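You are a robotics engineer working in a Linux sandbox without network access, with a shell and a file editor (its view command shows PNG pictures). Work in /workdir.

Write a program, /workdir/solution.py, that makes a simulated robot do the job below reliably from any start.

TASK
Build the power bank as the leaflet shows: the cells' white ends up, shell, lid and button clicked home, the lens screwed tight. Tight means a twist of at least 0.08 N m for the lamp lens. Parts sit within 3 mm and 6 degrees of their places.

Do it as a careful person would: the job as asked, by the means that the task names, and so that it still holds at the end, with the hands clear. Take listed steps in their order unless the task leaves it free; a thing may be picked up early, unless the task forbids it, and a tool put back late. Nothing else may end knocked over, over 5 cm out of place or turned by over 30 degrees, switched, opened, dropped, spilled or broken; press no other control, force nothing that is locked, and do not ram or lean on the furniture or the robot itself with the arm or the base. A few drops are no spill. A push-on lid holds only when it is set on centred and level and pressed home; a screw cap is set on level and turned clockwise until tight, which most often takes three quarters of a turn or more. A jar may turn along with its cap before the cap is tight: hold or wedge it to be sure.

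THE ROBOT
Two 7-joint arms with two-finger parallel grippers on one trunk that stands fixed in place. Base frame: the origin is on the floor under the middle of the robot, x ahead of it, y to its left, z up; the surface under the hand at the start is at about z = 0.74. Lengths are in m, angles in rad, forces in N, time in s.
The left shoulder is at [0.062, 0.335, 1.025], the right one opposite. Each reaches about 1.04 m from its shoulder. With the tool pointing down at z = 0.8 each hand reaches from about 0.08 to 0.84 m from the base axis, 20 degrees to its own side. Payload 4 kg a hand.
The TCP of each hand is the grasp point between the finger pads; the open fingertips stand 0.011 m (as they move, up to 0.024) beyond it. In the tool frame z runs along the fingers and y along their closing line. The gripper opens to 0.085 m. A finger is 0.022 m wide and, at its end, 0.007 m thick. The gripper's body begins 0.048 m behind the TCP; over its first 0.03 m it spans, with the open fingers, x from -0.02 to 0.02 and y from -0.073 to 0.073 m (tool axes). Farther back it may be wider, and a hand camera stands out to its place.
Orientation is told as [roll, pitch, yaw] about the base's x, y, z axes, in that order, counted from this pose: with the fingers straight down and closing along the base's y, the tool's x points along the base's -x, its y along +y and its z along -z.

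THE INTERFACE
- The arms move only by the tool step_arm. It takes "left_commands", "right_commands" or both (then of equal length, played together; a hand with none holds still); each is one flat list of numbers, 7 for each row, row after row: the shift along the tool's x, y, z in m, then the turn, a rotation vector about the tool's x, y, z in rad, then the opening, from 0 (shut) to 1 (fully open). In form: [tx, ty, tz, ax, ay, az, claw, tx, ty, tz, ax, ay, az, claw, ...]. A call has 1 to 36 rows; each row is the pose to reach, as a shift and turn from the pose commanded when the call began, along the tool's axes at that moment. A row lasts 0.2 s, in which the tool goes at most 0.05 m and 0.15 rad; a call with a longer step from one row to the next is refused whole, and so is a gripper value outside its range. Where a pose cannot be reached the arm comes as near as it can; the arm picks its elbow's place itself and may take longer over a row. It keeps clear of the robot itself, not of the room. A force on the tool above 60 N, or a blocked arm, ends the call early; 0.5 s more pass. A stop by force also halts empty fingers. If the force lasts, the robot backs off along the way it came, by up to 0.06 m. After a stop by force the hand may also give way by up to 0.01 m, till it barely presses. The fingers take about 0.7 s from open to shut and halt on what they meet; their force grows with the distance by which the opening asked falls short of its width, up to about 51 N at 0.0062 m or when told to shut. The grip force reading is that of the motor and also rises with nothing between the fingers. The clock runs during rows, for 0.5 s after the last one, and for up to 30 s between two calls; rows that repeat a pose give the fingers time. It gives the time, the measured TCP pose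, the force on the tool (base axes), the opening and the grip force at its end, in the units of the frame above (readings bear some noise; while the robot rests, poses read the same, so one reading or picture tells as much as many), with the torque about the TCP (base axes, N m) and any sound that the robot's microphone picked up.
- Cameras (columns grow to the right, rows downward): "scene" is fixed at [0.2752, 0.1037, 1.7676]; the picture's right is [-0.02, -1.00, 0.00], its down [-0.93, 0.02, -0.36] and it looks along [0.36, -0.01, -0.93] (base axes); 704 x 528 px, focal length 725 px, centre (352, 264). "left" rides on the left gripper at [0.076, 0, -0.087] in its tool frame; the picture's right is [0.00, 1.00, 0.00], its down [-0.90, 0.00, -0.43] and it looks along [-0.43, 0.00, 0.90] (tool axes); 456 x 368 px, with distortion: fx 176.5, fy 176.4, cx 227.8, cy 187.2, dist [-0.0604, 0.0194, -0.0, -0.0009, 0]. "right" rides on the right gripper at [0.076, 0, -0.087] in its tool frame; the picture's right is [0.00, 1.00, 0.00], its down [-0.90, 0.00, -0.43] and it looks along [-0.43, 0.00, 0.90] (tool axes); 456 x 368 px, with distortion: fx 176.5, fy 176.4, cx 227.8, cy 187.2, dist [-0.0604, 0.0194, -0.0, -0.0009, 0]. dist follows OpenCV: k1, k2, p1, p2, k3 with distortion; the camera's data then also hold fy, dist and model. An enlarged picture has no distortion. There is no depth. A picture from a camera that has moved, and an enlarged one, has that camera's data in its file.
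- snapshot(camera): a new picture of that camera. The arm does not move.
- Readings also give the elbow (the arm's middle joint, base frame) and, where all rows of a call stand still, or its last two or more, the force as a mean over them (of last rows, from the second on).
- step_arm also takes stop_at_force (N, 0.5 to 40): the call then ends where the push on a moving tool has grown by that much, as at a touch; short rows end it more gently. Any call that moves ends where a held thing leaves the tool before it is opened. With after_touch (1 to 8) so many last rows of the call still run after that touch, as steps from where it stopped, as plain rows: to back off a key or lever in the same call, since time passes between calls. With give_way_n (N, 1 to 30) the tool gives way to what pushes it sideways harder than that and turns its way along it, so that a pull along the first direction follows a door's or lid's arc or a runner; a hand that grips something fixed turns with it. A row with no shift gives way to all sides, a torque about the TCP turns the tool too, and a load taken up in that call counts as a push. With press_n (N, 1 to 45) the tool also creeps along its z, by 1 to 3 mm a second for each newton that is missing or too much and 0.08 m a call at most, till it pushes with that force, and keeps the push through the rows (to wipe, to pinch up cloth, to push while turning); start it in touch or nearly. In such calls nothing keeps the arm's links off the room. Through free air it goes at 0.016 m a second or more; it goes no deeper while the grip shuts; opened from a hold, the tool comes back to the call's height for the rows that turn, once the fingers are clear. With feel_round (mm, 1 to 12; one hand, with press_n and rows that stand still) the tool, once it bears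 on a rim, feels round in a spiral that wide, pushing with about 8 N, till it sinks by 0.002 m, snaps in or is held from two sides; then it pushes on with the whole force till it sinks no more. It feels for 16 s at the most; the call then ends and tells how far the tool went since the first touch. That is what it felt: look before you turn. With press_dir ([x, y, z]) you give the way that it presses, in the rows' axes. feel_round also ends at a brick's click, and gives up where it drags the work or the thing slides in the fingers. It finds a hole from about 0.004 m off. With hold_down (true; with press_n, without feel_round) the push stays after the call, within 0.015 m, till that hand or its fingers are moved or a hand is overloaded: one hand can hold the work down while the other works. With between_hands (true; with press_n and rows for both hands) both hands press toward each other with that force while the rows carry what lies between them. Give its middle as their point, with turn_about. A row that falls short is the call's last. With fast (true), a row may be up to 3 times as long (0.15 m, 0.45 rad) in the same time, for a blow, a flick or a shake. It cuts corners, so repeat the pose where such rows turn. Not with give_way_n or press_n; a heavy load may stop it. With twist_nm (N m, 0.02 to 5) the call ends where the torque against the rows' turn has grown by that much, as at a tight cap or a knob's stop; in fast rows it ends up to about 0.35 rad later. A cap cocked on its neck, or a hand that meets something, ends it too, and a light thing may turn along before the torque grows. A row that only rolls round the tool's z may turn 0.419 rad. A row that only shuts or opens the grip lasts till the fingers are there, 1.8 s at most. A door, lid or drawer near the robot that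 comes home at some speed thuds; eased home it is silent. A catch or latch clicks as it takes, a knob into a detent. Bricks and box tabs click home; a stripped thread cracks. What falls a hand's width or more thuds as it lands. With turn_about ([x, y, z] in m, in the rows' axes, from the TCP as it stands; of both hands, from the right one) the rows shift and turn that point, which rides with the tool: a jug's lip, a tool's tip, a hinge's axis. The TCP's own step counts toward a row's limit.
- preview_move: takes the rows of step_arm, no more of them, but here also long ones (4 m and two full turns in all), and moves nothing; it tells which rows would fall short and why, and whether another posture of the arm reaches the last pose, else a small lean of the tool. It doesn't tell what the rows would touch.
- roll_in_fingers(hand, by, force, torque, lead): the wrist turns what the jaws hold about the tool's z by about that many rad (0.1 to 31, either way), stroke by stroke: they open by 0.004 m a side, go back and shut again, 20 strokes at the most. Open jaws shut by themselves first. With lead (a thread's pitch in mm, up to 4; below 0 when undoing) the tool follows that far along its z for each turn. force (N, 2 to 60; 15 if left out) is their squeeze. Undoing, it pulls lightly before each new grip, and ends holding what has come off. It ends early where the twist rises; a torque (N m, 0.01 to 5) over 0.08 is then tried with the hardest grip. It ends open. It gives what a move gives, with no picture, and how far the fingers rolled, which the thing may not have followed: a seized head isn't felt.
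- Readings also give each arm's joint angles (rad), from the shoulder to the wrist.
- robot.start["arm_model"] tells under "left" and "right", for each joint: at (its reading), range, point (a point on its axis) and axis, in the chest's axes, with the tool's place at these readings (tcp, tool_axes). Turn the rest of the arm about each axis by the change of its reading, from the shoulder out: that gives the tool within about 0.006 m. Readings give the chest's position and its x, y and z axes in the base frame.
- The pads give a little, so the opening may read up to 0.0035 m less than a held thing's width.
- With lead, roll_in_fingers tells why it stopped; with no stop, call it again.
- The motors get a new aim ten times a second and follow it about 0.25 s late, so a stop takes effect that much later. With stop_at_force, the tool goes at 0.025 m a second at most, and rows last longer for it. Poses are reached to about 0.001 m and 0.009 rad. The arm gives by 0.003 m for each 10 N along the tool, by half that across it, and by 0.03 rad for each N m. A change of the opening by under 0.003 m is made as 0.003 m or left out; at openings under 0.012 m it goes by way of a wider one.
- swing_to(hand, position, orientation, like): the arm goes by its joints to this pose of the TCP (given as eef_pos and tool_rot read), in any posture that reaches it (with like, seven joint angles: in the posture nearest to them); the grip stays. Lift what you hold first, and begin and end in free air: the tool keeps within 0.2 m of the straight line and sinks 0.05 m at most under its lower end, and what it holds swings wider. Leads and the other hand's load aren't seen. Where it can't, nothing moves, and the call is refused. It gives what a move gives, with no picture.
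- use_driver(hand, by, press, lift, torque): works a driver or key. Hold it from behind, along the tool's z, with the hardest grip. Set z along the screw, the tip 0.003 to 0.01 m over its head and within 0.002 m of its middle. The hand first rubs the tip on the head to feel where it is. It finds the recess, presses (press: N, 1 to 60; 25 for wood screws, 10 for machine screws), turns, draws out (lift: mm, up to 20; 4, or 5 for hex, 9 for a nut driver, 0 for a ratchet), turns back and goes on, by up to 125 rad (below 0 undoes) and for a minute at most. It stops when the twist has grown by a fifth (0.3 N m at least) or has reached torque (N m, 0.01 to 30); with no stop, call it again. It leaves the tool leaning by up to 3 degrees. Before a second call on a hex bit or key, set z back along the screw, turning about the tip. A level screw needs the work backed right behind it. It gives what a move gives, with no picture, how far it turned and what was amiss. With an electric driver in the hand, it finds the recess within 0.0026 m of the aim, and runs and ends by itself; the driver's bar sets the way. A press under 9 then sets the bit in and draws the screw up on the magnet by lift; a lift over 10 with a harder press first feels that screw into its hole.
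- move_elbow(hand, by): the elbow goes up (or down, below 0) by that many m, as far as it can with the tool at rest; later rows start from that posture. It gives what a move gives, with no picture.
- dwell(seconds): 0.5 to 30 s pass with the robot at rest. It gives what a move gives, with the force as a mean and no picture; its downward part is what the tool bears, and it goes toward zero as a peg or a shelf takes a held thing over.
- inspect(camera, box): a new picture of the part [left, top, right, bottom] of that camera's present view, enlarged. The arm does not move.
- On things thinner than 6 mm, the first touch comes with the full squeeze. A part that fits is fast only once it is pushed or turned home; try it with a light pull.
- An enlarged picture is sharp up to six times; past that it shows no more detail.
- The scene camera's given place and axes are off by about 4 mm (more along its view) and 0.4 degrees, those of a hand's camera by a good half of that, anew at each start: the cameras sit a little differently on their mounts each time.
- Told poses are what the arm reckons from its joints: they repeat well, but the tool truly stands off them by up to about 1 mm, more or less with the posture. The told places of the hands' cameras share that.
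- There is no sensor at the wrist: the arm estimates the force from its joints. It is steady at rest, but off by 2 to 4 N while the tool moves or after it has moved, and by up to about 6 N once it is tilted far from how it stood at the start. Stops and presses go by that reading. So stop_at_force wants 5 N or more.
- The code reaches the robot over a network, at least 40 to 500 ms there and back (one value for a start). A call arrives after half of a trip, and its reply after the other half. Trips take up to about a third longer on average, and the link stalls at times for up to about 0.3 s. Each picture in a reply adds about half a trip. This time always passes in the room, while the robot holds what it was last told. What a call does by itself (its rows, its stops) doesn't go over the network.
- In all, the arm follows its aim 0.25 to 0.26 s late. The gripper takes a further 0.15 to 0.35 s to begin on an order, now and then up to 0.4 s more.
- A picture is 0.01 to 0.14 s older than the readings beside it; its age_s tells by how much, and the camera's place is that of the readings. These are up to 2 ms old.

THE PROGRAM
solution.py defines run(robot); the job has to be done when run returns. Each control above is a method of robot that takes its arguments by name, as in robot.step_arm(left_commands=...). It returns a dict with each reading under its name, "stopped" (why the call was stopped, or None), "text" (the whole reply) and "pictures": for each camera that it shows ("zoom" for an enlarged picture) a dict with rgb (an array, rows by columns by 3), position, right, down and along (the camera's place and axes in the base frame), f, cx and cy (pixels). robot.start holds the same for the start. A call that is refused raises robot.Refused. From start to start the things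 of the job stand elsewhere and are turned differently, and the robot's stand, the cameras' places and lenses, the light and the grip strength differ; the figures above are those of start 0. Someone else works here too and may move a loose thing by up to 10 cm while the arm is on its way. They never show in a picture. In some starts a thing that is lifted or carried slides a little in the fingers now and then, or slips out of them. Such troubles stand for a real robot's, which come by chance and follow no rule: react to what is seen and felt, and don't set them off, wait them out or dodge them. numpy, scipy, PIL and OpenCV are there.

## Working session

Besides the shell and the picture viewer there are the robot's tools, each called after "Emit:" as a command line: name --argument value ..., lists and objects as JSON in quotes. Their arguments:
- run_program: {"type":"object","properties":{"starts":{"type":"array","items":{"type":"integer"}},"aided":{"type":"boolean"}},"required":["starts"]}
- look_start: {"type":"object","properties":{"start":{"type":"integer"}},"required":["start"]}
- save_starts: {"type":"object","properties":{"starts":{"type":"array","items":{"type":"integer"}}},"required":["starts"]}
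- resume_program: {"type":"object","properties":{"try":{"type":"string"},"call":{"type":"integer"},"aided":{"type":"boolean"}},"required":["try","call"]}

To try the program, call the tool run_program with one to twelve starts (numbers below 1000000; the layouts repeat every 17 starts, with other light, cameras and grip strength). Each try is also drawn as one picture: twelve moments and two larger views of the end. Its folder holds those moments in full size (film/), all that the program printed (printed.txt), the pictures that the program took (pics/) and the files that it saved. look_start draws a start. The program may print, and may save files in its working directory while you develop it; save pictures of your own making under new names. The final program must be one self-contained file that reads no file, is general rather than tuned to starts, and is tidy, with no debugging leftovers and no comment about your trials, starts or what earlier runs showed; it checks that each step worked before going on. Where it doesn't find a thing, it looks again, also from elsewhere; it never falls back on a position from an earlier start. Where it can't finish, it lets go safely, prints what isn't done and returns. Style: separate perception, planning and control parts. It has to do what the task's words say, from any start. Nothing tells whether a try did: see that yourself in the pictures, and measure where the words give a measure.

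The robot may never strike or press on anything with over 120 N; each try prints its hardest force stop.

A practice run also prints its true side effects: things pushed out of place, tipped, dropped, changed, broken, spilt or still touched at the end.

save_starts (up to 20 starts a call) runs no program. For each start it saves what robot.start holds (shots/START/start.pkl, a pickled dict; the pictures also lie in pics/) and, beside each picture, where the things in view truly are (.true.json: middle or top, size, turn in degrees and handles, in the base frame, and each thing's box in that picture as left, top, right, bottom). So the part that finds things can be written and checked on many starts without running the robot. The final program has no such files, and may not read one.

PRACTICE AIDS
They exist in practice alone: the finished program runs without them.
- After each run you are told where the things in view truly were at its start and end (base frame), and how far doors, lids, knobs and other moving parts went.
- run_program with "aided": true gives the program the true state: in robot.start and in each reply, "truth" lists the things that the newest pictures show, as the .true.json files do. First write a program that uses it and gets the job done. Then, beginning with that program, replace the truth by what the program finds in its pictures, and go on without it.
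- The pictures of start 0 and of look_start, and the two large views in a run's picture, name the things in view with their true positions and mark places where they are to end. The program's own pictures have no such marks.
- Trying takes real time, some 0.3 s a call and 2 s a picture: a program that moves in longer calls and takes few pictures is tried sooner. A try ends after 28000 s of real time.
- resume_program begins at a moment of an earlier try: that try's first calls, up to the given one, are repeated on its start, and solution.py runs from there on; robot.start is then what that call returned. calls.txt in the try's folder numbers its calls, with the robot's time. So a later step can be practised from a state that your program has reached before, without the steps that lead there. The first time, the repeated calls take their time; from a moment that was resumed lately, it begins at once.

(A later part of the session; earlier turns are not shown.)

```bash
cd /workdir && cat src/g_builder.py
```

```text
class Robot:
    """Both arms at the bench: only one works at a time, and the other is parked."""

    def __init__(self, robot):
        self.link = Link(robot)
        self.arms = {side: Arm(self.link, side) for side in Planner.SIDES}
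        self.arm = self.arms["right"]
        self.bench = self.planner = self.load = None

    def set_up(self):
        """Calibrates the cameras, and finds the mat with one hand over each of its ends."""
        views = []
        for stations in ({"right": -0.25, "left": 0.33}, {"right": -0.33, "left": 0.2}, {"left": 0.42, "right": -0.1}):
            for side, y in stations.items():
                arm = self.arms[side]
                arm.swing(self.lookout(y))
                if arm.mount is CAMERA_MOUNT:
                    arm.calibrate()
                views.append(arm.look_wide())
                arm.gains = arm.gains * white_balance(views[-1])
            mat = find_mat(views)
            if mat is not None:
                self.bench = Bench(mat)
                self.planner = Planner(self.bench, {side: arm.kinematics for side, arm in self.arms.items()})
                self.use("left")
                return
        raise Trouble("the mat is not to be seen")

    @staticmethod
    def lookout(y):
        """A pose high over the bench, with the camera toward its middle."""
        return tool_down([0.5, y, 1.05], np.sign(y) * 90 * DEG)

    def use(self, side):
        if self.arm.side != side:
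            self.park()
            self.arm = self.arms[side]
        return self.arm

    def park(self):
        if self.planner:
            self.swing(self.planner.parks[self.arm.side])

    def swing(self, goal):
        """Raises the empty hand and swings it to a high goal, which also undoes any drift of the elbow."""
        arm = self.arm
        arm.move(arm.kinematics.drawn_in(shifted(arm.pose, max(1.02 - arm.pose[2, 3], 0) * Z)))
        arm.swing(goal)

    def travel(self, goal):
        """Takes the working hand and its load to a goal in free air."""
        arm = self.arm
        if arm.wound_up() and not self.load:
            self.swing(self.lookout(0.25 if arm.side == "left" else -0.25))
        reach, opening, path = arm.kinematics.drawn_in, max(arm.opening, arm.width), [arm.pose]
        for stop, roll in self.planner.route(arm.side, arm.pose, arm.joints, goal, opening, self.load):
            path += arm.line(path[-1], stop, roll=roll)
        stopped = arm.play(map(reach, path[1:] + path[-1:]))
        stopped = stopped or arm.play(map(reach, [*arm.line(arm.pose, goal, pace=0.7), goal, goal]))
        miss = difference(arm.pose, reach(goal))
        if stopped or np.linalg.norm(miss[:3]) > 5 * MM or np.linalg.norm(miss[3:]) > 3 * DEG:
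            raise Trouble(stopped or f"the {arm.side} arm did not get to its goal")

    def go_and_look(self, point, height, bearing, slant):
        """Takes a camera to where it sees a point; tells whether one can get there."""
        viewpoint = self.planner.viewpoint(point, height, bearing, slant, self.arm.side)
        if viewpoint:
            self.use(viewpoint[0]).opening = FULL_OPENING
            self.travel(viewpoint[1])
        return bool(viewpoint)


class Scout:
    """Keeps what is known of the bench up to date."""

    LIKELY, SURE, AMPLE_EVIDENCE = 0.48, 0.7, 5.0
    STATIONS = [((x, -30), 0.39) for x in (-300, -100, 100, 300)] + [
        (place, 0.3) for place in [(380, -150), (200, -200), (0, -200), (-200, -200), (-380, -150),
                                   (-380, 60), (-200, 60), (0, 60), (200, 60), (380, 60),
                                   (460, 210), (460, -30), (440, -290), (150, -290),
                                   (-150, -290), (-430, -290), (-490, -30), (-490, 210)]]

    def __init__(self, robot):
        self.robot, self.bench = robot, robot.bench

    def look(self, point, radius, *subjects):
        """A view round a point, that knows what may hide the subjects in it."""
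        view, load = self.robot.arm.look_at(point, radius), self.robot.load
        view.parts = [part for part in self.bench.things(*subjects) if np.linalg.norm((part.middle - point)[:2]) < 0.2]
        view.parts += [replace(load, pose=view.tool @ load.pose)] if load else []
        return view

    def sweep(self, point, radius):
        """Identifies whatever shows round a point and is not known yet; returns the parts that it found."""
        bench, load, found, checked = self.bench, self.robot.load, [], []
        view = self.robot.arm.look(point + box_corners([-radius, -radius, 0], [radius, radius, 0]))
        held = [(view.tool @ load.pose, load.kind.boxes)] if load else []
        masks = colour_masks(view, bench)
        dealt_with = np.linalg.norm(view.on_plane(np.indices(view.size).T, MAT_TOP) - point, axis=-1) > 1.5 * radius
        for _ in range(25):
            known = view.silhouette(held + [part.body for part in bench.things()], 6 * MM)
            blob = next_blob(view, masks, dealt_with | known)
            if blob is None:
                break
            pixels, middle, kinds = blob
            spot = view.on_plane(middle, MAT_TOP + 0.02)
            suspects = [part for part in bench.loose if part.kind is kinds[0] and part not in checked + found
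                        and not part.studied and np.linalg.norm(part.middle - spot) < part.kind.radius + 0.02]
            if suspects:
                checked.append(suspects[0])
                self.check(suspects[0])
                continue
            part = self.make_out(spot, kinds)
            found += [part] if part else []
            shape = view.silhouette([part.body] if part else [], 6 * MM)
            dealt_with |= shape if (shape & pixels).sum() > 0.2 * pixels.sum() else shape | pixels
        return found

    def make_out(self, spot, kinds):
        """Notes and returns the part of one of these kinds that rests at a spot; if none does, notes the spot."""
        kinds = [kind for kind in kinds if kind is CELL or not any(part.kind is kind for part in self.bench.built)]
        if not kinds:
            return None
        view = self.look(spot, 0.012 + 1.3 * max(kind.radius for kind in kinds))
        fit = identify(view, self.bench, kinds, spot)
        if fit.support < self.LIKELY:
            self.bench.puzzles.append((spot, kinds))
            return None
        part = replace(fit.parts[0], doubtful=fit.support < self.SURE or fit.parts[0].upside_down)
        tell_apart([view], part)
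        self.bench.add(part)
        return part

    def sweep_at(self, station, height):
        point = apply(self.bench.mat, np.r_[station, 0] * MM)
        if self.robot.go_and_look(point, height, 90 * DEG * np.sign(station[0] + 1), 8 * DEG):
            self.sweep(point, 0.5 * height)

    def survey(self):
        """Finds what is on the bench, and the holder above all."""
        for station in self.STATIONS:
            if station in self.STATIONS[:4] or not self.bench.built:
                self.sweep_at(*station)
        if not self.bench.built:
            raise Trouble("the holder is not to be seen")

    def study(self, kind, spot, spread=15 * MM):
        """Looks from three sides for a part that may lie about a spot in any attitude; tells whether it is there."""
        bench, radius = self.bench, spread + 0.6 * kind.radius
        hints = [part for part in bench.loose if part.doubtful and np.linalg.norm(part.middle - spot) < kind.radius]
        views = [self.look(spot, radius + kind.radius + 6 * MM, *hints) for bearing in np.array([180, 70, -70]) * DEG
                 if self.robot.go_and_look(spot, 0.22, bearing, 22 * DEG)]
        guesses = [part for part in hints if part.kind is kind]
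        fit = locate(views, bench, kind, spot, radius, guesses) if views else Fit([])
        bench.puzzles = [(other, [k for k in kinds if k is not kind or np.linalg.norm(other - spot) > 25 * MM])
                         for other, kinds in bench.puzzles]
        if fit.support < self.LIKELY:
            return False
        sure = fit.support > 0.56 and fit.evidence > self.AMPLE_EVIDENCE * len(views)
        part = Part(kind, fit.pose, doubtful=not sure, studied=sure)
        tell_apart(views, part)
        bench.loose = [other for other in bench.loose if other not in hints]
        bench.add(part)
        return sure

    def follow_leads(self, kind, leads, studied):
        """Studies each spot not studied yet, until a part of this kind turns up; tells whether one did."""
        for spot in leads:
            if all(np.linalg.norm(spot - other) > 25 * MM for other in studied):
                studied.append(spot)
                if self.study(kind, spot):
                    return True
        return False

    def seek_near(self, kind, last_seen):
        """Seeks a part that was moved or has fallen: round where it was last seen, and round the build if near it."""
        point, build = np.r_[last_seen[:2], MAT_TOP], self.bench.built[-1].middle
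        if self.robot.go_and_look(point, 0.32, np.pi, 15 * DEG):
            for part in self.sweep(point, 0.15):
                part.doubtful |= part.kind is kind
        leads = sorted(self.bench.leads(kind), key=lambda lead: np.linalg.norm(lead - point))
        if not self.follow_leads(kind, [lead for lead in leads if np.linalg.norm(lead - point) < 0.2], []):
            if not self.study(kind, point + 0.02 * Z, 40 * MM) and np.linalg.norm((build - point)[:2]) < 0.18:
                self.study(kind, (build + self.bench.built[0].middle) / 2, 65 * MM)

    def find(self, kind):
        """The loose parts of a kind. If none is known for sure, one is sought all over the bench."""
        def known(doubtful=False):
            return [part for part in self.bench.loose if part.kind is kind and part.doubtful == doubtful]

        studied = []
        for station in [None, *self.STATIONS]:
            if station and not known():
                self.sweep_at(*station)
            if not known():
                self.follow_leads(kind, self.bench.leads(kind), studied)
        if not known() + known(doubtful=True):
            raise Trouble(f"no {kind.name} is to be seen")
        return known() or known(doubtful=True)

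    def check(self, part):
        """Looks closely at a loose part and brings its pose up to date; returns the view, or None if it is gone."""
        view = self.look(part.middle, 0.012 + 1.2 * part.kind.radius, part)
        if view.shows(part.skin).mean() < 0.35:
            part.doubtful = not part.studied
            return view
        fit = kept = vetted([view], refine([view], [part], slack((2, 2, 0.7), 1.5)))
        if part.studied and kept.support > self.LIKELY and alike(kept.parts[0], part, 7 * MM, 15 * DEG):
            tell_apart([view], part)
            return view
        fresh = identify(view, self.bench, [part.kind], part.middle)
        if fresh.parts:
            toppled = not alike(Part(part.kind, aligned(fresh.parts[0], part.pose)), part, np.inf, 45 * DEG)
            margin = -0.1 if toppled and kept.support > self.SURE else 0.05
            fit = kept if kept.support > fresh.support + margin else fresh
        if fit.support < self.LIKELY:
            self.bench.loose.remove(part)
            return None
        seen = Part(part.kind, aligned(fit.parts[0], part.pose))
        part.told_apart &= alike(seen, part, 9 * MM, 15 * DEG)
        part.pose, part.studied = seen.pose, False
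        part.doubtful = fit.support < self.SURE or part.upside_down
        tell_apart([view], part)
        self.bench.add(part)
        return view

    def examine(self, part):
        """Looks at a part from its sides until it is clear which way round it is."""
        views, facing = [], part.pose[:3, 1 if abs(part.pose[2, 1]) < 0.7 else 0]
        bearings = np.arctan2(facing[1], facing[0]) + np.array([0, 180, 90, 270]) * DEG
        for bearing in [*sorted(bearings[:2], key=np.cos), *sorted(bearings[2:], key=np.cos)]:
            if part.told_apart or part not in self.bench.loose:
                break
            if self.robot.go_and_look(part.middle, 0.25, bearing, 30 * DEG):
                views += filter(None, [self.check(part)])
        if views:
            tell_apart(views, part)

    def check_load(self):
        """Measures how the part sits in the fingers, and checks which way round it is."""
        arm, load = self.robot.arm, self.robot.load
        view = arm.look_at(apply(arm.pose, load.middle), 0.01 + 1.1 * load.kind.radius)
        fit = fit_held(view, replace(load, pose=view.tool @ load.pose))
        if fit.support < self.LIKELY:
            raise Trouble(f"the {load.kind.name} does not show in the fingers")
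        seen = Part(load.kind, aligned(fit.parts[0], view.tool @ load.pose))
        load.pose, load.told_apart = inverse(view.tool) @ seen.pose, load.told_apart and not wrong_way_round(view, seen)

    def check_built(self, part):
        """Fits a part of the build, along with the close-fitting parts on it."""
        built = self.bench.built
        group = [part] + [other for other in built[built.index(part) + 1:] if other.kind is not CELL]
        view = self.look(part.middle, 0.008 + 1.1 * part.kind.radius, *group)
        return polish([view], group, slack((2, 2, 0.5), (0.3, 0.3, 2)))

    def confirm(self, part):
        """Whether a part that was just built in shows in its place, from where the hand is or else from elsewhere."""
        for bearing in (None, np.pi, np.pi / 2, -np.pi / 2):
            if bearing is None or self.robot.go_and_look(part.middle, 0.2, bearing, 10 * DEG):
                fit = self.check_built(part)
                if fit.support > 0.55 and alike(fit.parts[0], part, 3 * MM, 6 * DEG):
                    return True
        return False


class Builder:
    """Takes the leaflet's steps one by one."""

    SQUEEZE, PATIENCE = 7 * MM, 30
    TIGHT, THREAD_PITCH, MOST_TURN = 0.15, 1 * MM, 30.0

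    def __init__(self, robot):
        self.robot, self.bench, self.planner, self.scout = robot, robot.bench, robot.planner, Scout(robot)
        self.missed, self.to_press, self.found_in_place = [], False, None

    def steps_left(self):
        return STEPS[max(len(self.bench.built) - 1 - self.to_press, 0):]

    def build(self):
        self.scout.survey()
        effort = Counter()
        while self.steps_left():
            seat = self.steps_left()[0]
            effort[seat] += 1
            if effort[seat] > self.PATIENCE:
                raise Failure(f"the {seat.kind.name} could not be built in")
            try:
                self.advance(seat)
            except Trouble as trouble:
                print(f"{seat.kind.name}: {trouble}")
                effort[seat] += 2
                self.let_go(self.robot.arm.width + 8 * MM)

    def advance(self, seat):
        """Does the next thing toward filling a seat: one carry, or the press that fastens the part there.

        A part that has fallen into its seat is left there, unless that has been tried and did not do.
        """
        if self.to_press:
            return self.press_home(self.bench.built[-1], seat.press_gap)
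        parts = self.candidates(seat.kind)
        may_stay = self.clicked(seat) or seat.fastening in (None, "press") and seat is not self.found_in_place
        for part in parts:
            if may_stay and part.told_apart and self.bench.in_seat(part, seat):
                self.bench.loose.remove(part)
                self.found_in_place = seat
                return self.note_built(seat)
        leg = self.reach_for(parts, seat) if parts else None
        if leg:
            self.carry(leg, seat)

    def clicked(self, seat):
        """Whether a seat is one that clicks, and has been heard to since a part was last taken up."""
        return seat.fastening in ("push", "press") and self.robot.link.snapped

    def note_built(self, seat):
        """Counts a part as built in; one that is not fastened has to be seen in its place for that."""
        self.bench.built.append(Part(seat.kind, seat.on(self.bench.built_in(seat.base).pose)))
        fastened = seat.fastening == "screw" or self.clicked(seat)
        if not fastened and not self.scout.confirm(self.bench.built[-1]):
            self.write_off(self.bench.built[-1])
            raise Trouble("it does not show in its place")
        self.bench.drop_spares(seat.kind)
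        self.to_press = seat.fastening == "press" and not fastened

    def write_off(self, part):
        """Takes a part, and those after it, off the list of what is built in, to be sought where they were."""
        while part in self.bench.built:
            lost = self.bench.built.pop()
            self.missed.insert(0, (lost.kind, lost.middle))
        self.to_press = False

    def candidates(self, kind):
        """Seeks what has gone missing; returns loose parts of a kind, at least one of which has been looked at well."""
        while self.missed:
            self.scout.seek_near(*self.missed.pop())
        parts = self.scout.find(kind)
        if any(part.told_apart or part.upside_down for part in parts):
            return parts
        self.scout.examine(parts[0])
        if parts[0] in self.bench.loose:
            return parts[:1]
        self.missed.append((kind, parts[0].middle))
        return []

    def reach_for(self, parts, seat):
        """Plans the next carry and takes the hand over its part. Returns it if all is still as planned there."""
        leg = self.planner.next_leg(parts, seat)
        if leg is None:
            self.bench.loose.clear()
            self.scout.survey()
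            raise Trouble("there is no way to take it")
        self.robot.use(leg.side).opening = leg.grip.opening
        planned, hover = replace(leg.part), leg.tool @ make_pose(-Planner.HOVER * Z)
        rise = self.planner.safe_height(hover[None], leg.grip.opening, None) - hover[2, 3]
        if rise > Planner.HEADROOM:
            self.robot.travel(shifted(hover, rise * Z))
            if not self.as_planned(leg, planned):
                return None
        try:
            self.robot.travel(hover)
        except Trouble:
            self.lose(leg.part)
            raise
        if self.scout.check(leg.part) is None:
            self.missed.append((planned.kind, planned.middle))
            return None
        return leg if self.as_planned(leg, planned) else None

    def as_planned(self, leg, planned):
        """Looks round a carry's part; tells whether it is as it was thought to be, and the hand can get at it."""
        part = leg.part
        self.scout.sweep(np.r_[part.middle[:2], MAT_TOP], 0.08)
        news = part not in self.bench.loose or part.told_apart != planned.told_apart or part.doubtful > planned.doubtful
        return not news and alike(part, planned, 4 * MM, 6 * DEG) and self.planner.is_clear(leg, part.pose @ leg.spin)

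    def lose(self, part):
        """Forgets where a loose part is, so that it is sought again."""
        self.bench.loose.remove(part)
        self.missed.append((part.kind, part.middle))

    def carry(self, leg, seat):
        self.robot.link.snapped, self.found_in_place = False, None
        self.take(leg)
        try:
            if leg.ending != "seating":
                return self.set_down(leg, leg.goal)
            self.put_in(leg, seat)
        except Trouble:
            self.put_back(leg)
            if leg.ending == "seating" and seat.base is COVER and not self.scout.confirm(self.bench.built_in(COVER)):
                self.write_off(self.bench.built_in(COVER))
            raise
        self.note_built(seat)

    def put_back(self, leg):
        """Stands a part that is still held where it came from; one that is not, is to be sought below the fingers."""
        for _ in range(3):
            if self.holding(leg.grip):
                try:
                    return self.set_down(leg, leg.part.pose @ leg.spin, unseen=True)
                except Trouble as trouble:
                    print(f"{leg.part.kind.name}: {trouble}")
        if self.holding(leg.grip):
            self.robot.arm.feel_to(shifted(self.robot.arm.pose, -0.25 * Z), near=0.0, speed=0.025)
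        self.missed.append((leg.part.kind, self.robot.arm.pose[:3, 3]))

    def holding(self, grip):
        least = max(grip.width - 4.5 * MM, 0.4 * grip.width)
        return self.robot.load is not None and least < self.robot.arm.width < grip.width + 2.5 * MM

    def take(self, leg):
        arm, name = self.robot.arm, leg.part.kind.name
        arm.move(leg.tool @ make_pose((5 * MM - Planner.HOVER) * Z))
        if not arm.feel_to(leg.tool, near=2.5 * MM, speed=0.025):
            raise Trouble(f"the fingers met something on their way to the {name}")
        arm.set_opening(leg.grip.width - self.SQUEEZE)
        self.robot.load = Part(leg.part.kind, inverse(leg.grip.tool), leg.part.told_apart)
        self.bench.loose.remove(leg.part)
        if not self.holding(leg.grip) or arm.move(shifted(arm.pose, 0.02 * Z), pace=0.3):
            self.missed.append((leg.part.kind, leg.part.middle))
            raise Trouble(f"the fingers did not get hold of the {name}")

    def let_go(self, gap):
        arm = self.robot.arm
        arm.set_opening(gap)
        self.robot.load = None
        arm.move(arm.kinematics.drawn_in(arm.pose @ make_pose(-Planner.HOVER * Z)), pace=0.4)

    def set_down(self, leg, goal, unseen=False):
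        """Stands the load on the bench."""
        arm, load = self.robot.arm, self.robot.load
        spot, will_tip = apply(goal, load.kind.middle), leg.ending == "tipping" or 0.1 < abs(goal[2, 2]) < 0.99
        self.robot.travel(shifted(goal @ inverse(load.pose), 0.06 * Z))
        if not unseen:
            self.scout.sweep(np.r_[spot[:2], MAT_TOP], 0.08)
            has_room = self.bench.has_room(replace(load, pose=goal), self.bench.loose, 0)
            if not (has_room and self.planner.is_clear(leg, goal)):
                raise Trouble("something has come to where it was to be set down")
            if not will_tip:
                self.scout.check_load()
        tool = goal @ inverse(load.pose)
        arm.move(shifted(tool, 0.02 * Z), pace=0.4)
        arm.feel_to(shifted(tool, -2 * MM * Z), near=5 * MM)
        arm.move(shifted(arm.pose, 1 * MM * Z))
        self.let_go(leg.grip.opening)
        if will_tip:
            self.missed.append((load.kind, spot))
        else:
            self.bench.add(replace(load, pose=goal))

    def put_in(self, leg, seat):
        """Lowers the load into its seat, fastens it if that is done while it is held, and lets go of it."""
        arm, base = self.robot.arm, self.bench.built_in(seat.base)
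        spin = inverse(seat.on(base.pose)) @ leg.goal
        above = self.bench.top_of_build() + 10 * MM
        for _ in range(3):
            goal = self.line_up(seat, base, spin, above)
            tool = goal @ inverse(self.robot.load.pose)
            seated = arm.feel_to(shifted(tool, (seat.rest - 3 * MM) * Z), near=5.5 * MM)
            if not (self.holding(leg.grip) or self.clicked(seat)):
                raise Trouble("it has slipped out of the fingers")
            if seated and seat.fastening == "push":
                seated = arm.press_until_click()
            elif seated and seat.fastening == "screw":
                seated = self.screw_tight(goal, leg.grip)
            if seated or self.clicked(seat):
                return self.let_go(leg.grip.width + 8 * MM)
            arm.move(shifted(arm.pose, (above - goal[2, 3] + tool[2, 3] - arm.pose[2, 3]) * Z), pace=0.3)
        raise Trouble("it does not go into its seat")

    def line_up(self, seat, base, spin, above):
        """Measures the build and the load, and holds the load at a height over its seat; returns the load's goal."""
        arm, load = self.robot.arm, self.robot.load

        def over(goal):
            return shifted(goal, (above - goal[2, 3]) * Z) @ inverse(load.pose)

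        self.robot.travel(self.planner.look_past_load(arm.side, over(seat.on(base.pose) @ spin), arm.width, load))
        goal = seat.on(self.measure_base(base)) @ spin
        self.robot.travel(shifted(over(goal), 8 * MM * Z))
        self.scout.check_load()
        if angle_between(over(goal)[:3, 2], -Z) > 8 * DEG:
            raise Trouble("it has swung in the fingers")
        if not load.told_apart:
            raise Trouble("it is held the wrong way round")
        arm.move(over(goal), pace=0.3)
        return goal

    def measure_base(self, base):
        """Updates the build's pose from the part that the next one goes on; returns that part's as this arm sees it."""
        fit = self.scout.check_built(base)
        if fit.support < Scout.LIKELY:
            raise Trouble(f"the {base.kind.name} does not show where it was")
        level = make_pose([*fit.pose[:2, 3], base.pose[2, 3]], turn(np.arctan2(fit.pose[1, 0], fit.pose[0, 0]) * Z))
        motion = level @ inverse(base.pose)
        for part in self.bench.built:
            part.pose = motion @ part.pose
        return shifted(level, np.clip(fit.pose[2, 3] - level[2, 3], -1.5 * MM, 1.5 * MM) * Z)

    def screw_tight(self, goal, grip):
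        """Takes a new, level grip on the seated load and screws it down. If it binds early or never, undoes it."""
        arm = self.robot.arm
        arm.set_opening(grip.width + 8 * MM)
        arm.move(shifted(goal @ grip.tool, 2 * MM * Z), pace=0.2)
        turned, stopped = arm.screw(self.MOST_TURN, self.TIGHT, self.THREAD_PITCH)
        if "torque" in stopped and turned > 2 * np.pi:
            return True
        if "come off" not in arm.screw(-self.MOST_TURN, 2 * self.TIGHT, self.THREAD_PITCH)[1]:
            self.let_go(grip.width + 8 * MM)
            raise Failure("the lens is stuck on its thread")
        arm.set_opening(grip.width - self.SQUEEZE)
        self.robot.load.pose = inverse(grip.tool)
        return False

    def press_home(self, part, gap):
        """Presses on a part's top with the fingertips until it clicks."""
        arm = self.robot.arm
        top = part.pose[2, 3] + (14.7 * MM if part.kind is LID else part.kind.high[2])
        yaw = np.arctan2(arm.pose[1, 1], arm.pose[0, 1]) - 90 * DEG
        tool = tool_down([*part.pose[:2, 3], top + fingertip(gap)], yaw)
        for _ in range(3):
            if not self.robot.link.snapped:
                arm.set_opening(gap)
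                self.robot.travel(shifted(tool, 8 * MM * Z))
                arm.feel_to(shifted(tool, -2 * MM * Z), near=5 * MM)
                arm.press_until_click()
                arm.move(shifted(tool, Planner.HOVER * Z), pace=0.4)
                arm.set_opening(FULL_OPENING)
        self.to_press = False
        if not self.robot.link.snapped:
            self.write_off(part)
            raise Trouble("it did not click home")


def run(robot):
    robot, builder = Robot(robot), None
    try:
        robot.set_up()
        builder = Builder(robot)
        builder.build()
    except (Trouble, Failure) as reason:
        steps = builder.steps_left() if builder else STEPS
        print(f"Stopped: {reason}. Not done: {', '.join(seat.kind.name for seat in steps)}.")
    try:
        robot.park()
    except Trouble as trouble:
        print(f"The hand could not be parked: {trouble}.")
```

```bash
cd /workdir && cat src/c_worldfind.py && cat src/c_vision.py
```

```text
# ======================================================================================== perception: finding things

def clash(part, other, nudge):
    """Whether two parts would be in each other, even after a nudge."""
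    apart = np.linalg.norm(other.middle - part.middle) > other.kind.radius + part.kind.radius
    if apart or STAND in (part.kind, other.kind):
        return False
    nudges = nudge * grid(*[(-1, 0, 1)] * 3)[:, None]
    in_other, in_part = inside(other.body, part.skin[::3] + nudges), inside(part.body, other.skin[::3] - nudges)
    return (in_other.any(1) | in_part.any(1)).all()


class Bench:
    """What is known to be where: the mat, the loose parts, the parts built in, fixtures, and spots not made out."""

    def __init__(self, mat):
        self.mat = mat
        self.leaflet = mat @ make_pose(LEAFLET_FOOT * Y, turn(-LEAFLET_LEAN * X)), LEAFLET
        self.loose, self.built, self.fixtures, self.puzzles = [], [], [], []

    def things(self, *but):
        return [part for part in self.loose + self.built + self.fixtures if part not in but]

    def built_in(self, kind):
        return next(part for part in self.built if part.kind is kind)

    def top_of_build(self):
        return max(part.skin[:, 2].max() for part in self.built)

    def add(self, part):
        """Notes a part that was found, in place of what was thought to be there or to be it."""
        if part.kind is HOLDER:
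            if not self.built:
                yaw = np.arctan2(*aligned(part, self.mat)[1::-1, 0])
                self.built.append(Part(HOLDER, make_pose([*part.pose[:2, 3], MAT_TOP], turn(yaw * Z))))
            return
        same = [other for other in self.loose if np.linalg.norm(other.middle - part.middle) < 15 * MM
                or not part.doubtful and (other.kind is part.kind is not CELL or clash(part, other, 4 * MM))]
        self.loose = [other for other in self.loose if other not in same] + [part]
        self.drop_spares(part.kind)
        on_stand = part.pose[2, 2] > 0.99 and abs(part.pose[2, 3] - MAT_TOP - BOARD.stand) < 4 * MM
        if part.kind is BOARD and on_stand and not part.doubtful and not self.fixtures:
            self.fixtures.append(Part(STAND, part.pose))

    def drop_spares(self, kind):
        """Forgets doubtful parts of a kind once all are accounted for, and any loose ones once all are built in."""
        needed = sum(seat.kind is kind for seat in STEPS) - sum(part.kind is kind for part in self.built)
        sure = [part for part in self.loose if part.kind is kind and not part.doubtful and needed]
        if len(sure) >= needed:
            self.loose = [part for part in self.loose if part.kind is not kind or part in sure]

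    def leads(self, kind):
        """Points where there may be a part of this kind that is not known for sure."""
        return ([part.middle for part in self.loose if part.kind is kind and part.doubtful]
                + [spot for spot, kinds in self.puzzles if kind in kinds])

    def within_mat(self, points):
        """How far points are inside the mat's edge, seen from above."""
        return (MAT.high[:2] - np.abs(apply(inverse(self.mat), points)[..., :2])).min(-1)

    def floor(self, points, doubt=0.0):
        return np.where(self.within_mat(points) > -doubt, MAT_TOP, TABLE)

    def settled(self, part, eye):
        """The part moved along the line of sight just so far that it can be touching the floor."""
        skin, sight = part.skin, part.middle - eye
        gaps = [(skin[:, 2] - self.floor(skin, doubt)).min() for doubt in (4 * MM, -4 * MM)]
        drop = np.clip(0, gaps[0] - part.kind.stand, gaps[1])
        return replace(part, pose=shifted(part.pose, -drop * sight / sight[2]))

    def leaned(self, part, angle):
        """The part tilted outward over the nearest edge of the mat, about the middle of its top."""
        local = apply(inverse(self.mat), part.middle)
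        axis = (MAT.high - np.abs(local))[:2].argmin()
        rotation = turn(angle * np.sign(local[axis]) * np.cross(Z, self.mat[:3, axis]))
        pivot = np.r_[part.middle[:2], part.skin[:, 2].max() - 4 * MM]
        return replace(part, pose=make_pose(pivot - rotation @ pivot, rotation) @ part.pose)

    def in_seat(self, part, seat):
        return any(alike(part, Part(seat.kind, seat.on(base.pose)), 4 * MM, 6 * DEG)
                   for base in self.built if base.kind is seat.base and part.kind is seat.kind)

    def seated(self, kind):
        """A part of this kind as it would sit in each of its seats that is open."""
        return [Part(kind, seat.on(base.pose)) for seat in STEPS[max(len(self.built) - 1, 0):] for base in self.built
                if seat.kind is kind and base.kind is seat.base]

    def has_room(self, part, others, nudge=4 * MM):
        """Whether a part can be where it is, give or take a nudge: in a seat, or clear of the floor and of others.

        Over its seat a part may reach into hollows that the shapes leave out, and is given a larger nudge.
        """
        skin = part.skin
        above_floor = (skin[:, 2] - self.floor(skin, -4 * MM)).min() > -4 * MM - nudge
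        if any(alike(part, seated, 0.7 * part.kind.radius, np.inf) for seated in self.seated(part.kind)):
            nudge = 8 * MM
        return (above_floor and not any(clash(part, other, nudge) for other in others if not other.doubtful)
                or any(self.in_seat(part, seat) for seat in STEPS))

    def from_wall(self, points):
        return SIDE_WALL - apply(inverse(self.mat), points)[..., 0]

    def in_work_area(self, points):
        local = apply(inverse(self.mat), points)[..., :2]
        return ((local > WORK_AREA[0]) & (local < WORK_AREA[1])).all(-1)

    def on_edge(self, part):
        """Whether a part is at the mat's edge, where it may lean."""
        skin = part.skin
        inside = self.within_mat(skin[skin[:, 2] < skin[:, 2].min() + 8 * MM])
        return inside.min() < 4 * MM and inside.max() > -4 * MM


def colour_logs(view, blur):
    return np.log(cv2.GaussianBlur(view.rgb, (0, 0), blur) + 4).transpose(2, 0, 1)


def hues(red, green, blue):
    """Which of the logarithms of colours are of which hue."""
    purple, warm = (blue - green > 0.22) & (red - green > 0.03), (red - green > 0.33) & (red - blue > 0.4)
    greenish = green - red > 0.15
    return {"purple": purple, "warm": warm, "green": greenish, "plain": ~(greenish | purple | warm)}


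def despeckled(mask, size):
    return cv2.morphologyEx(np.uint8(mask), cv2.MORPH_OPEN, np.ones([int(size) | 1] * 2))


def mat_pixels(view):
    """Columns and rows of the largest green area."""
    red, green, blue = colour_logs(view, 1.0)
    mask = (green - red > 0.17) & (green - blue > 0.02) & (view.rgb[..., 1] > 40)
    count, labels, stats, _ = cv2.connectedComponentsWithStats(despeckled(mask, 3))
    return np.argwhere(labels == (1 + stats[1:, cv2.CC_STAT_AREA].argmax() if count > 1 else -1))[:, ::-1]


def white_balance(view):
    """Gains that give the mat its own colour; even ones if too little of it shows."""
    columns, rows = mat_pixels(view).T
    if len(rows) < 1500:
        return np.ones(3)
    gains = MAT_COLOUR / np.median(view.rgb[rows, columns], axis=0)
    return gains / gains.mean()


def find_mat(views):
    """The mat's pose from views that between them show all its edges; None if they do not."""
    points = np.concatenate([np.zeros((0, 3)), *(view.on_plane(mat_pixels(view), MAT_TOP) for view in views)])
    if len(points) == 0:
        return None
    corners = cv2.boxPoints(cv2.minAreaRect(np.float32(points[:, :2])))
    short, long = sorted(np.diff(corners[:3], axis=0), key=np.linalg.norm)
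    if np.abs(np.linalg.norm([long, short], axis=1) - 2 * MAT.high[:2]).max() > 25 * MM:
        return None
    along = long * -np.sign(long[1])
    return make_pose([*corners.mean(0), MAT_TOP], turn(np.arctan2(along[1], along[0]) * Z))


def background(level, mask, blur):
    """The smooth brightness of the surface that fills most of a mask."""
    usual = np.float32(mask & (np.abs(level - np.median(level[mask] if mask.any() else 0)) < 0.25))
    return cv2.GaussianBlur(level * usual, (0, 0), blur) / (cv2.GaussianBlur(usual, (0, 0), blur) + 1e-9)


def colour_masks(view, bench):
    """Where on the bench a view shows each of the colours that parts have."""
    floor = view.on_plane(np.indices(view.size).T, MAT_TOP)
    scale = view.scale(view.on_plane(view.size / 2, MAT_TOP))
    red, green, blue = logs = colour_logs(view, 0.7 * MM * scale)
    level, inside = logs.mean(0), bench.within_mat(floor)
    steep = np.linalg.norm(floor - view.eye, axis=-1) < 1.9 * (view.eye[2] - MAT_TOP)
    usable = steep & bench.in_work_area(floor) & ~view.silhouette([view.fingers, bench.leaflet])
    usable &= ~view.silhouette([(bench.mat, NEXT_WORKPLACE)], 8 * MM)
    on_mat = inside > 6 * MM
    contrast = level - np.where(on_mat, background(level, usable & on_mat, 0.02 * scale),
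                                background(level, usable & (inside < -6 * MM), 0.02 * scale))
    hue = hues(red, green, blue)
    masks = {"purple": (hue["purple"], 2), "warm": (hue["warm"], 3),
             "green": (green - red > np.where(inside > -12 * MM, 0.55, 0.25), 2),
             "dark": (hue["plain"] & (contrast < np.where(on_mat, 0.1, -0.5)), 5),
             "pale": (hue["plain"] & (contrast > np.where(on_mat, 0.4, 0.1)), 3),
             "black": (on_mat & (level < cv2.GaussianBlur(level, (0, 0), 4 * MM * scale) - 0.45), 2)}
    return {colour: despeckled(mask & usable, grain * MM * scale) > 0 for colour, (mask, grain) in masks.items()}


def next_blob(view, masks, explained):
    """The most telling patch of colour not yet explained: its mask, its middle, and the kinds large enough to be it."""
    least = {"purple": 25, "warm": 40, "green": 100, "dark": 200, "pale": 40, "black": 7}
    for colour, mask in masks.items():
        count, labels, stats, centres = cv2.connectedComponentsWithStats(np.uint8(mask & ~explained))
        if count > 1:
            best = 1 + stats[1:, cv2.CC_STAT_AREA].argmax()
            area = stats[best, cv2.CC_STAT_AREA] / view.scale(view.on_plane(centres[best], MAT_TOP + 0.02)) ** 2
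            if area > least[colour] * MM ** 2:
                kinds = [kind for kind in KINDS_BY_COLOUR[colour] if area < 6 * kind.radius ** 2]
                return labels == best, centres[best], kinds
    return None


def resting_guesses(view, bench, kind, pixel):
    """For each way that a part can rest: the part with its middle at a pixel, turned every way."""
    by_stand = all(np.linalg.norm(stand.middle - view.on_plane(pixel, MAT_TOP)) < 0.04 for stand in bench.fixtures)
    for top in kind.tops:
        upright = abs(top[2]) > 0.5
        span = 360 / kind.symmetry if upright else 360 if kind.round else 180
        yaws = np.arange(0, span, 15 if upright and kind.round else 6) * DEG
        for raised in {0.0, kind.stand * (top is Z and by_stand)}:
            height = kind.resting(top, 0, np.zeros(3))[2] @ np.r_[kind.middle, 1] + raised
            floor = float(bench.floor(view.on_plane(pixel, MAT_TOP + height)))
            point = np.r_[view.on_plane(pixel, floor + height)[:2], floor + raised]
            yield [Part(kind, kind.resting(top, yaw, point)) for yaw in yaws]


def fit_loose(view, bench, guess):
    """Fits a part that lies flat or, at the mat's edge or where that explains the picture better, leans."""
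    flat = polish([view], [guess], slack((4, 4, 0.25), (0.2, 0.2, 8)))
    on_edge = bench.on_edge(flat.parts[0])
    if flat.support < 0.2 or not on_edge and flat.support > 0.7:
        return flat
    fits = []
    for angle in (0, 12 * DEG) if on_edge else (0,):
        fit = Fit([bench.leaned(flat.parts[0], angle)])
        for height in (3, 1, 0.5):
            fit = refine([view], [bench.settled(fit.parts[0], view.eye)], slack((3, 3, height), 6), reaches=(6, 4, 3))
        fits.append(replace(fit, support=fit.support - (0.03 if on_edge else 0.15)))
    return max(flat, *fits, key=lambda fit: fit.support)


def vetted(views, fit):
    """A fit whose support is cut where little of the part is in sight, or where what is there is not of its hue."""
    part, in_sight, of_hue = fit.parts[0], [], []
    points = part.middle + 0.85 * (part.skin - part.middle)
    for view in views:
        shown = view.shows(points)
        in_sight.append(shown.mean())
        found = hues(*np.log(view.sample("any", view.project(points[::3])).T + 4))
        of_hue.append(np.any([found[hue] for hue in part.kind.hues], axis=0)[shown[::3]])
    of_hue = np.concatenate(of_hue)
    cut = min(max(in_sight) / 0.5, 1) * min(of_hue.sum() / (0.35 * len(of_hue) + 1), 1)
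    return replace(fit, support=fit.support * cut)


def obstacles(views, bench, point):
    """The known parts round a point, less the loose ones that no longer show where they were."""
    return [part for part in views[0].parts if part not in bench.loose or np.linalg.norm(part.middle - point) < 0.15
            and refine([view.without(part) for view in views], [part], slack(2, 2), reaches=(6, 4, 3)).support > 0.45]


def best_possible(fits, bench, others):
    ranked = sorted(fits, key=lambda fit: -fit.evidence)
    return next((fit for fit in ranked if bench.has_room(fit.parts[0], others)), Fit([]))


def identify(view, bench, kinds, point):
    """The fit of a resting part of one of these kinds that best explains the picture round a point."""
    starts = [start for kind in kinds for guesses in resting_guesses(view, bench, kind, view.project(point))
              for start in search([view], guesses, 8 * MM + 0.45 * kind.radius, kind.grain, tries=2)]
    fits = [vetted([view], fit_loose(view, bench, start)) for start in starts]
    return best_possible(fits, bench, obstacles([view], bench, point))


def tumbled_guesses(kind, floor_point):
    """A part above a point, in attitudes some 15 degrees apart that give it all its different looks."""
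    tops = []
    for polar in np.arange(0, 181 if kind.flat else 91, 15) * DEG:
        count = int(23 * np.sin(polar) / kind.symmetry) + 1
        tops += [turn(2 * np.pi / kind.symmetry * k / count * Z) @ turn(polar * Y) @ Z for k in range(count)]
    return [Part(kind, kind.resting(top, yaw, floor_point)) for top in tops for yaw in np.arange(0, 360, 15) * DEG]


def fit_near(views, start, radius):
    """The best fit within a small radius and a small turn of a guess."""
    kind = start.kind
    guesses = [replace(start, pose=start.pose @ kind.turned(vector)) for vector in grid(*[(-6 * DEG, 0, 6 * DEG)] * 3)]
    nearer = search(views, guesses, radius, kind.grain, depths=np.linspace(-1.5, 1.5, 7) * radius, tries=1)
    return vetted(views, refine(views, nearer, slack(4, 8)))


def locate(views, bench, kind, point, radius, hints):
    """The best fit to several views of a part within a radius of a point: in any attitude on the floor, on top of
    what is there, or fallen onto a seat."""
< truncated lines 282-373 >
... for."""
    patches: list
    patch: np.ndarray
    points: np.ndarray
    outward: np.ndarray
    length: np.ndarray

    def only(self, mask):
        return Outline(self.patches, self.patch[mask], self.points[mask], self.outward[mask], self.length[mask])

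    def by_channel(self):
        names = np.array([patch.channel for patch in self.patches])[self.patch]
        return [(name, names == name) for name in np.unique(names)]

    def weights(self):
        """Each point's share of a score, in which small patches count for more than their length."""
        totals = np.bincount(self.patch, self.length)
        return self.length / np.sqrt(np.maximum(totals, 30))[self.patch]


def outline(view, patches, pose, spacing=5.0):
    pieces = [(np.zeros(0, int), np.zeros((0, 3)), np.zeros((0, 2)), np.zeros(0))]
    for index, patch in enumerate(patches):
        corners = apply(pose, patch.points)
        if patch.normal is not None:
            normal = pose[:3, :3] @ patch.normal
            facing = normal @ unit(view.eye - corners.mean(0))
            if not patch.facing[0] <= facing <= patch.facing[1] or patch.by_light and normal[2] < 0.7:
                continue
        pixels = view.project(corners)
        first = cv2.convexHull(np.float32(pixels), returnPoints=False).ravel()
        second = np.r_[first[1:], first[:1]]
        along = pixels[second] - pixels[first]
        lengths = np.maximum(np.linalg.norm(along, axis=1), 1e-9)
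        counts = np.clip((lengths / spacing).astype(int), 1, 100)
        side = np.repeat(np.arange(len(first)), counts)
        share = ((np.arange(len(side)) - (np.cumsum(counts) - counts)[side] + 0.5) / counts[side])[:, None]
        pieces.append((np.full(len(side), index), corners[first[side]] * (1 - share) + corners[second[side]] * share,
                       (along[:, ::-1] * [1, -1] / lengths[:, None])[side], (lengths / counts)[side]))
    return Outline(patches, *(np.concatenate(column) for column in zip(*pieces)))


def visible_outline(view, group):
    """The outlines of a group of parts, less what is hidden of them."""
    patches, pieces = [], []
    for part in group:
        piece = outline(view, part.kind.patches, part.pose)
        piece = piece.only(view.shows(piece.points, [other for other in group if other is not part]))
        pieces.append((piece.patch + len(patches), piece.points, piece.outward, piece.length))
        patches += part.kind.patches
    return Outline(patches, *(np.concatenate(column) for column in zip(*pieces)))


def find_edges(view, model, reach):
    """Searches across an outline for the step down of each patch's channel: its distance outward, and its steepness."""
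    steps = np.arange(-reach - 2, reach + 3)
    across, along = model.outward[:, None, None], model.outward[:, None, None, ::-1] * [1, -1]
    asides = np.array([[-2.0], [0], [2]])
    where = view.project(model.points)[:, None, None] + steps[:, None, None] * across + asides * along
    slope = np.zeros((len(where), len(steps) - 2))
    for name, mask in model.by_channel():
        profile = view.sample(name, where[mask]).mean(2)
        drop = (profile[:, :-2] - profile[:, 2:]) / 2
        slope[mask] = np.sqrt((drop ** 2).mean(-1)) if name == "any" else drop[..., 0]
    inner = slope[:, 1:-1]
    peaks = np.where((inner >= slope[:, :-2]) & (inner >= slope[:, 2:]), np.maximum(inner, 0), 0)
    best = np.argmax(np.sqrt(peaks) * np.exp(-0.5 * (steps[2:-2] / reach) ** 2), axis=1)
    rows = np.arange(len(where))
    before, peak, after = slope[rows, best], slope[rows, best + 1], slope[rows, best + 2]
    fraction = np.clip(0.5 * (after - before) / np.maximum(2 * peak - before - after, 1e-6), -0.5, 0.5)
    return steps[2:-2][best] + fraction, np.clip((peaks[rows, best] - 0.6) / 1.5, 0, 1)


@dataclass
class Fit:
    """Parts moved to suit a picture, the share of their outline that lies on edges, and how much outline was judged."""
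    parts: list
    support: float = 0.0
    extent: float = 0.0

    @property
    def pose(self):
        return self.parts[0].pose

    @property
    def evidence(self):
        return (self.support - 0.4) * self.extent


def slack(shift, angle):
    """Expected errors along three axes and about them, from mm and degrees."""
    return np.r_[np.broadcast_to(shift, 3) * MM, np.broadcast_to(angle, 3) * DEG]


def compare(view, group, reach, exact):
    """For points on a group's outline: how far off the picture's edge is, its strength, the point's length and weight,
    and how fast the point moves outward as the group shifts and as it turns about the middle of its first part."""
    model = visible_outline(view, group)
    model = model.only(np.array([patch.exact or not exact for patch in model.patches])[model.patch])
    local = (model.points - view.eye) @ view.camera[:3, :3]
    slopes = np.c_[model.outward, -(model.outward * local[:, :2]).sum(1) / local[:, 2]] * view.focal / local[:, 2:]
    by_shift = slopes @ view.camera[:3, :3].T
    by_turn = np.cross(model.points - group[0].middle, by_shift)
    return *find_edges(view, model, reach), model.length, model.weights(), by_shift, by_turn


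def refine(views, group, spread, axes=np.eye(3), reaches=(9, 7, 5, 4, 3, 3)):
    """Moves a rigid group of parts onto the pictures' edges. The spread is the slack along the axes."""
    moved = np.zeros(6)
    for count, reach in enumerate((*reaches, 3)):
        columns = zip(*(compare(view, group, reach, exact=count >= len(reaches) - 3) for view in views))
        offsets, strength, length, shares, by_shift, by_turn = map(np.concatenate, columns)
        if length.sum() < 40:
            return Fit(group)
        if count == len(reaches):
            return Fit(group, shares @ (strength * np.exp(-(offsets / 1.6) ** 4)) / shares.sum(), shares.sum())
        jacobian, step = np.c_[by_shift @ axes, by_turn @ axes] * spread, np.zeros(6)
        for width in (reach / 2, reach / 4, reach / 6):
            weights = strength * length / 5 / (1 + ((offsets - jacobian @ step) / width) ** 2) ** 2
            step = np.linalg.solve(jacobian.T * weights @ jacobian + np.eye(6), jacobian.T * weights @ offsets - moved)
        moved += step
        shift, rotation = axes @ (step * spread)[:3], turn(axes @ (step * spread)[3:])
        motion = make_pose(group[0].middle + shift - rotation @ group[0].middle, rotation)
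        group = [replace(part, pose=motion @ part.pose) for part in group]


def polish(views, group, spread, axes=np.eye(3)):
    """Refines a group and, if it then fits poorly, tries again from round about: it may have caught on wrong edges."""
    fit = refine(views, group, spread, axes)
    if fit.support > 0.8:
        return fit
    asides = np.r_[circle(3, 0, count=6), circle(10, 0, count=8 * (fit.support > 0.5))] @ views[0].camera[:3, :3].T
    starts = [[replace(part, pose=shifted(part.pose, aside)) for part in fit.parts] for aside in asides]
    others = [refine(views, start, spread, axes, reaches=(3, 3, 3)) for start in starts]
    best = max(others, key=lambda other: other.support)
    return best if best.support > fit.support + 0.08 else fit


class EdgeMaps:
    """A shrunk picture's edge strength for each channel and each of 16 directions, padded for searching."""

    def __init__(self, view, point, radius, grain, blanked):
        self.view, self.shrink, self._maps = view, max(1.0, grain * view.scale(point)), {}
        self.open = np.float32(~view.silhouette([part.body for part in blanked], -1.5 * MM))
        self.margin = int(radius * view.scale(point) / self.shrink) + 2

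    def windows(self, name):
        if name not in self._maps:
            factor = 1 / self.shrink
            small = cv2.resize(self.view.channel(name), None, fx=factor, fy=factor, interpolation=cv2.INTER_AREA)
            down, right = np.gradient(cv2.GaussianBlur(small, (0, 0), 0.8).reshape(*small.shape[:2], -1), axis=(0, 1))
            angles = np.arange(16)[:, None, None, None] * np.pi / 8
            drops = -(np.cos(angles) * right + np.sin(angles) * down)
            drops = np.sqrt((drops ** 2).mean(-1)) if name == "any" else drops[..., 0]
            strength = (drops - 0.7 * np.abs(np.roll(drops, 4, 0))) / (np.hypot(drops, np.roll(drops, 4, 0)) + 3)
            strength = strength.clip(-0.3, 1) * cv2.resize(self.open, small.shape[1::-1], interpolation=cv2.INTER_AREA)
            padded = np.pad(np.float32(strength), [(0, 0), *[(2 * self.margin, 2 * self.margin)] * 2])
            self._maps[name] = np.lib.stride_tricks.sliding_window_view(padded, [2 * self.margin + 1] * 2, axis=(1, 2))
        return self._maps[name]

    def scores(self, part, shifts):
        """How much of a part's outline lies on edges after each of the shifts, and how much outline there is."""
        model = outline(self.view, part.kind.patches, part.pose, 3 * self.shrink)
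        scores, weights = np.zeros([2 * self.margin + 1] * 2), np.float32(model.weights())
        directions = np.round(np.arctan2(model.outward[:, 1], model.outward[:, 0]) * 8 / np.pi).astype(int) % 16
        pixels = (self.view.project(model.points) + 0.5) / self.shrink - 0.5
        columns, rows = np.round(pixels).astype(int).T + self.margin
        for name, mask in model.by_channel():
            windows = self.windows(name)
            mask = mask & (rows >= 0) & (columns >= 0) & (rows < windows.shape[1]) & (columns < windows.shape[2])
            scores += np.tensordot(weights[mask], windows[directions[mask], rows[mask], columns[mask]], 1)
        moves = (self.view.project(part.middle + shifts) - self.view.project(part.middle)) / self.shrink
        moves = np.round(moves).astype(int).clip(-self.margin, self.margin) + self.margin
        return scores[moves[:, 1], moves[:, 0]], weights.sum()


def search(views, guesses, radius, grain, normal=Z, depths=(0,), tries=3, blanked=()):
    """Slides guessed parts by up to a radius in a plane, and by depths off it; returns those that then fit best."""
    steps = np.linspace(-radius, radius, 2 * int(radius / grain) + 3)
    shifts = grid(steps, steps, depths) @ turn_onto(Z, normal).T
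    reach = 1.2 * radius + np.abs(depths).max() / 2
    maps = [EdgeMaps(view, guesses[0].middle, reach, grain, blanked) for view in views]
    ranked = []
    for guess in guesses:
        scores, extent = map(sum, zip(*(edges.scores(guess, shifts) for edges in maps)))
        slid = replace(guess, pose=shifted(guess.pose, shifts[scores.argmax()]))
        ranked.append((scores.max() / max(extent, 1e-6), slid))
    best = []
    for _, guess in sorted(ranked, key=lambda entry: -entry[0]):
        if len(best) < tries and not any(alike(guess, other, 4 * MM, 20 * DEG) for other in best):
            best.append(guess)
    return best


def misfit(part, pose):
    """How far a part is from a pose, in metres and radians, allowing for its symmetry."""
    relative = inverse(pose) @ part.pose
    angle = angle_between(relative[:3, 2], Z)
    if not part.kind.round:
        roll = tilt_and_roll(np.eye(4), relative)[1]
        angle = np.hypot(angle, wrap(roll * part.kind.symmetry) / part.kind.symmetry)
    return np.linalg.norm(apply(relative, part.kind.middle) - part.kind.middle), angle


def alike(part, other, distance, angle):
    return all(np.less(misfit(part, other.pose), (distance, angle)))


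def look_alikes(part):
    return [part.pose, *(part.pose @ part.kind.turned(twin) for twin in part.kind.twins)]


def aligned(part, pose):
    """Of the poses in which a part looks as it does, the one that is turned least from a given pose."""
    poses = [twin @ spin for twin in look_alikes(part) for spin in part.kind.spins]
    best = max(poses, key=lambda other: np.trace(other[:3, :3].T @ pose[:3, :3]))
    return best @ make_pose(rotation=turn(tilt_and_roll(best, pose)[1] * Z)) if part.kind.round else best


def mark_contrast(view, kind, pose):
    """How clearly a part's mark shows where this pose has it, in units of what is needed; NaN if it is out of sight."""
    mark = kind.mark
    on, off = apply(pose, mark.on), apply(pose, mark.off)
    sight = (view.eye - on) / np.linalg.norm(view.eye - on, axis=1, keepdims=True)
    seen = (((mark.normals @ pose[:3, :3].T) * sight).sum(1) > 0.22) & view.shows(on) & view.shows(off)
    if seen.mean() < 0.12:
        return np.nan
    on, off = view.project(on[seen]), view.project(off[seen])
    step = view.sample(mark.channel, on).mean() - view.sample(mark.channel, off).mean()
    return float(step / (view.sample("bright", off).mean() + 10) / mark.contrast)


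def tell_apart(views, part):
    """Turns a part to the look-alike pose in which its mark shows; failing that, to one in which the mark is hidden."""
    if part.kind.mark is None:
        part.told_apart = True
        return
    poses, refitted = look_alikes(part), [refine([view], [part], slack(2, 2)).parts[0] for view in views]
    contrasts = np.transpose([[mark_contrast(view, part.kind, pose) for pose in look_alikes(seen)]
                              for view, seen in zip(views, refitted)])
    clearest = np.nan_to_num(contrasts).max(1)
    if clearest.max() > 1:
        part.pose, part.told_apart = poses[clearest.argmax()], True
    elif not part.told_apart:
        part.pose = poses[np.isnan(contrasts).all(1).argmax()]


def wrong_way_round(view, part):
    """Whether a part's mark shows just where it should not."""
    return part.kind.mark is not None and mark_contrast(view, part.kind, part.pose) < -0.5


def fit_held(view, guess):
    """Fits the part between the fingers, in which it may have slid or swung."""
    axes, spread = view.tool[:3, :3], slack((2, 0.7, 2), (1.5, 5, 1.5))
    fits = [refine([view], [guess], spread, axes)]
    if fits[0].support < 0.85:
        sight = unit(guess.middle - view.eye)
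        pivot = view.tool @ make_pose(0.015 * Z)
        swings = [pivot @ make_pose(rotation=turn(angle * Y)) @ inverse(pivot) for angle in np.arange(-24, 25, 4) * DEG]
        guesses = [replace(guess, pose=shifted(swing @ guess.pose, depth * sight))
                   for swing in swings for depth in np.arange(-6, 16, 3) * MM]
        starts = search([view], guesses, 10 * MM, guess.kind.grain, sight, tries=4)
        fits += [polish([view], [start], spread, axes) for start in starts]
    return max(fits, key=lambda fit: fit.support + 0.06 * (fit is fits[0]))


def calibrate(view, opening):
    """The camera's true pose on the tool, from where it sees its own fingers; None if it does not."""
    pads = Kind("pads", finger_boxes(opening)[2:4], pad_faces(opening))
    view.fingers = view.tool, PALM_BOXES[:1]
    along, fits = view.camera[:3, 2], []
    for depth in np.linspace(-12, 12, 9) * MM:
        guess = search([view], [Part(pads, shifted(view.tool, depth * along))], 8 * MM, 0.6 * MM, along)
        fits.append(refine([view], guess, slack(3, 0.5)))
    best = max(fits, key=lambda fit: fit.support)
    return inverse(best.pose) @ view.camera if best.support > 0.65 else None
```

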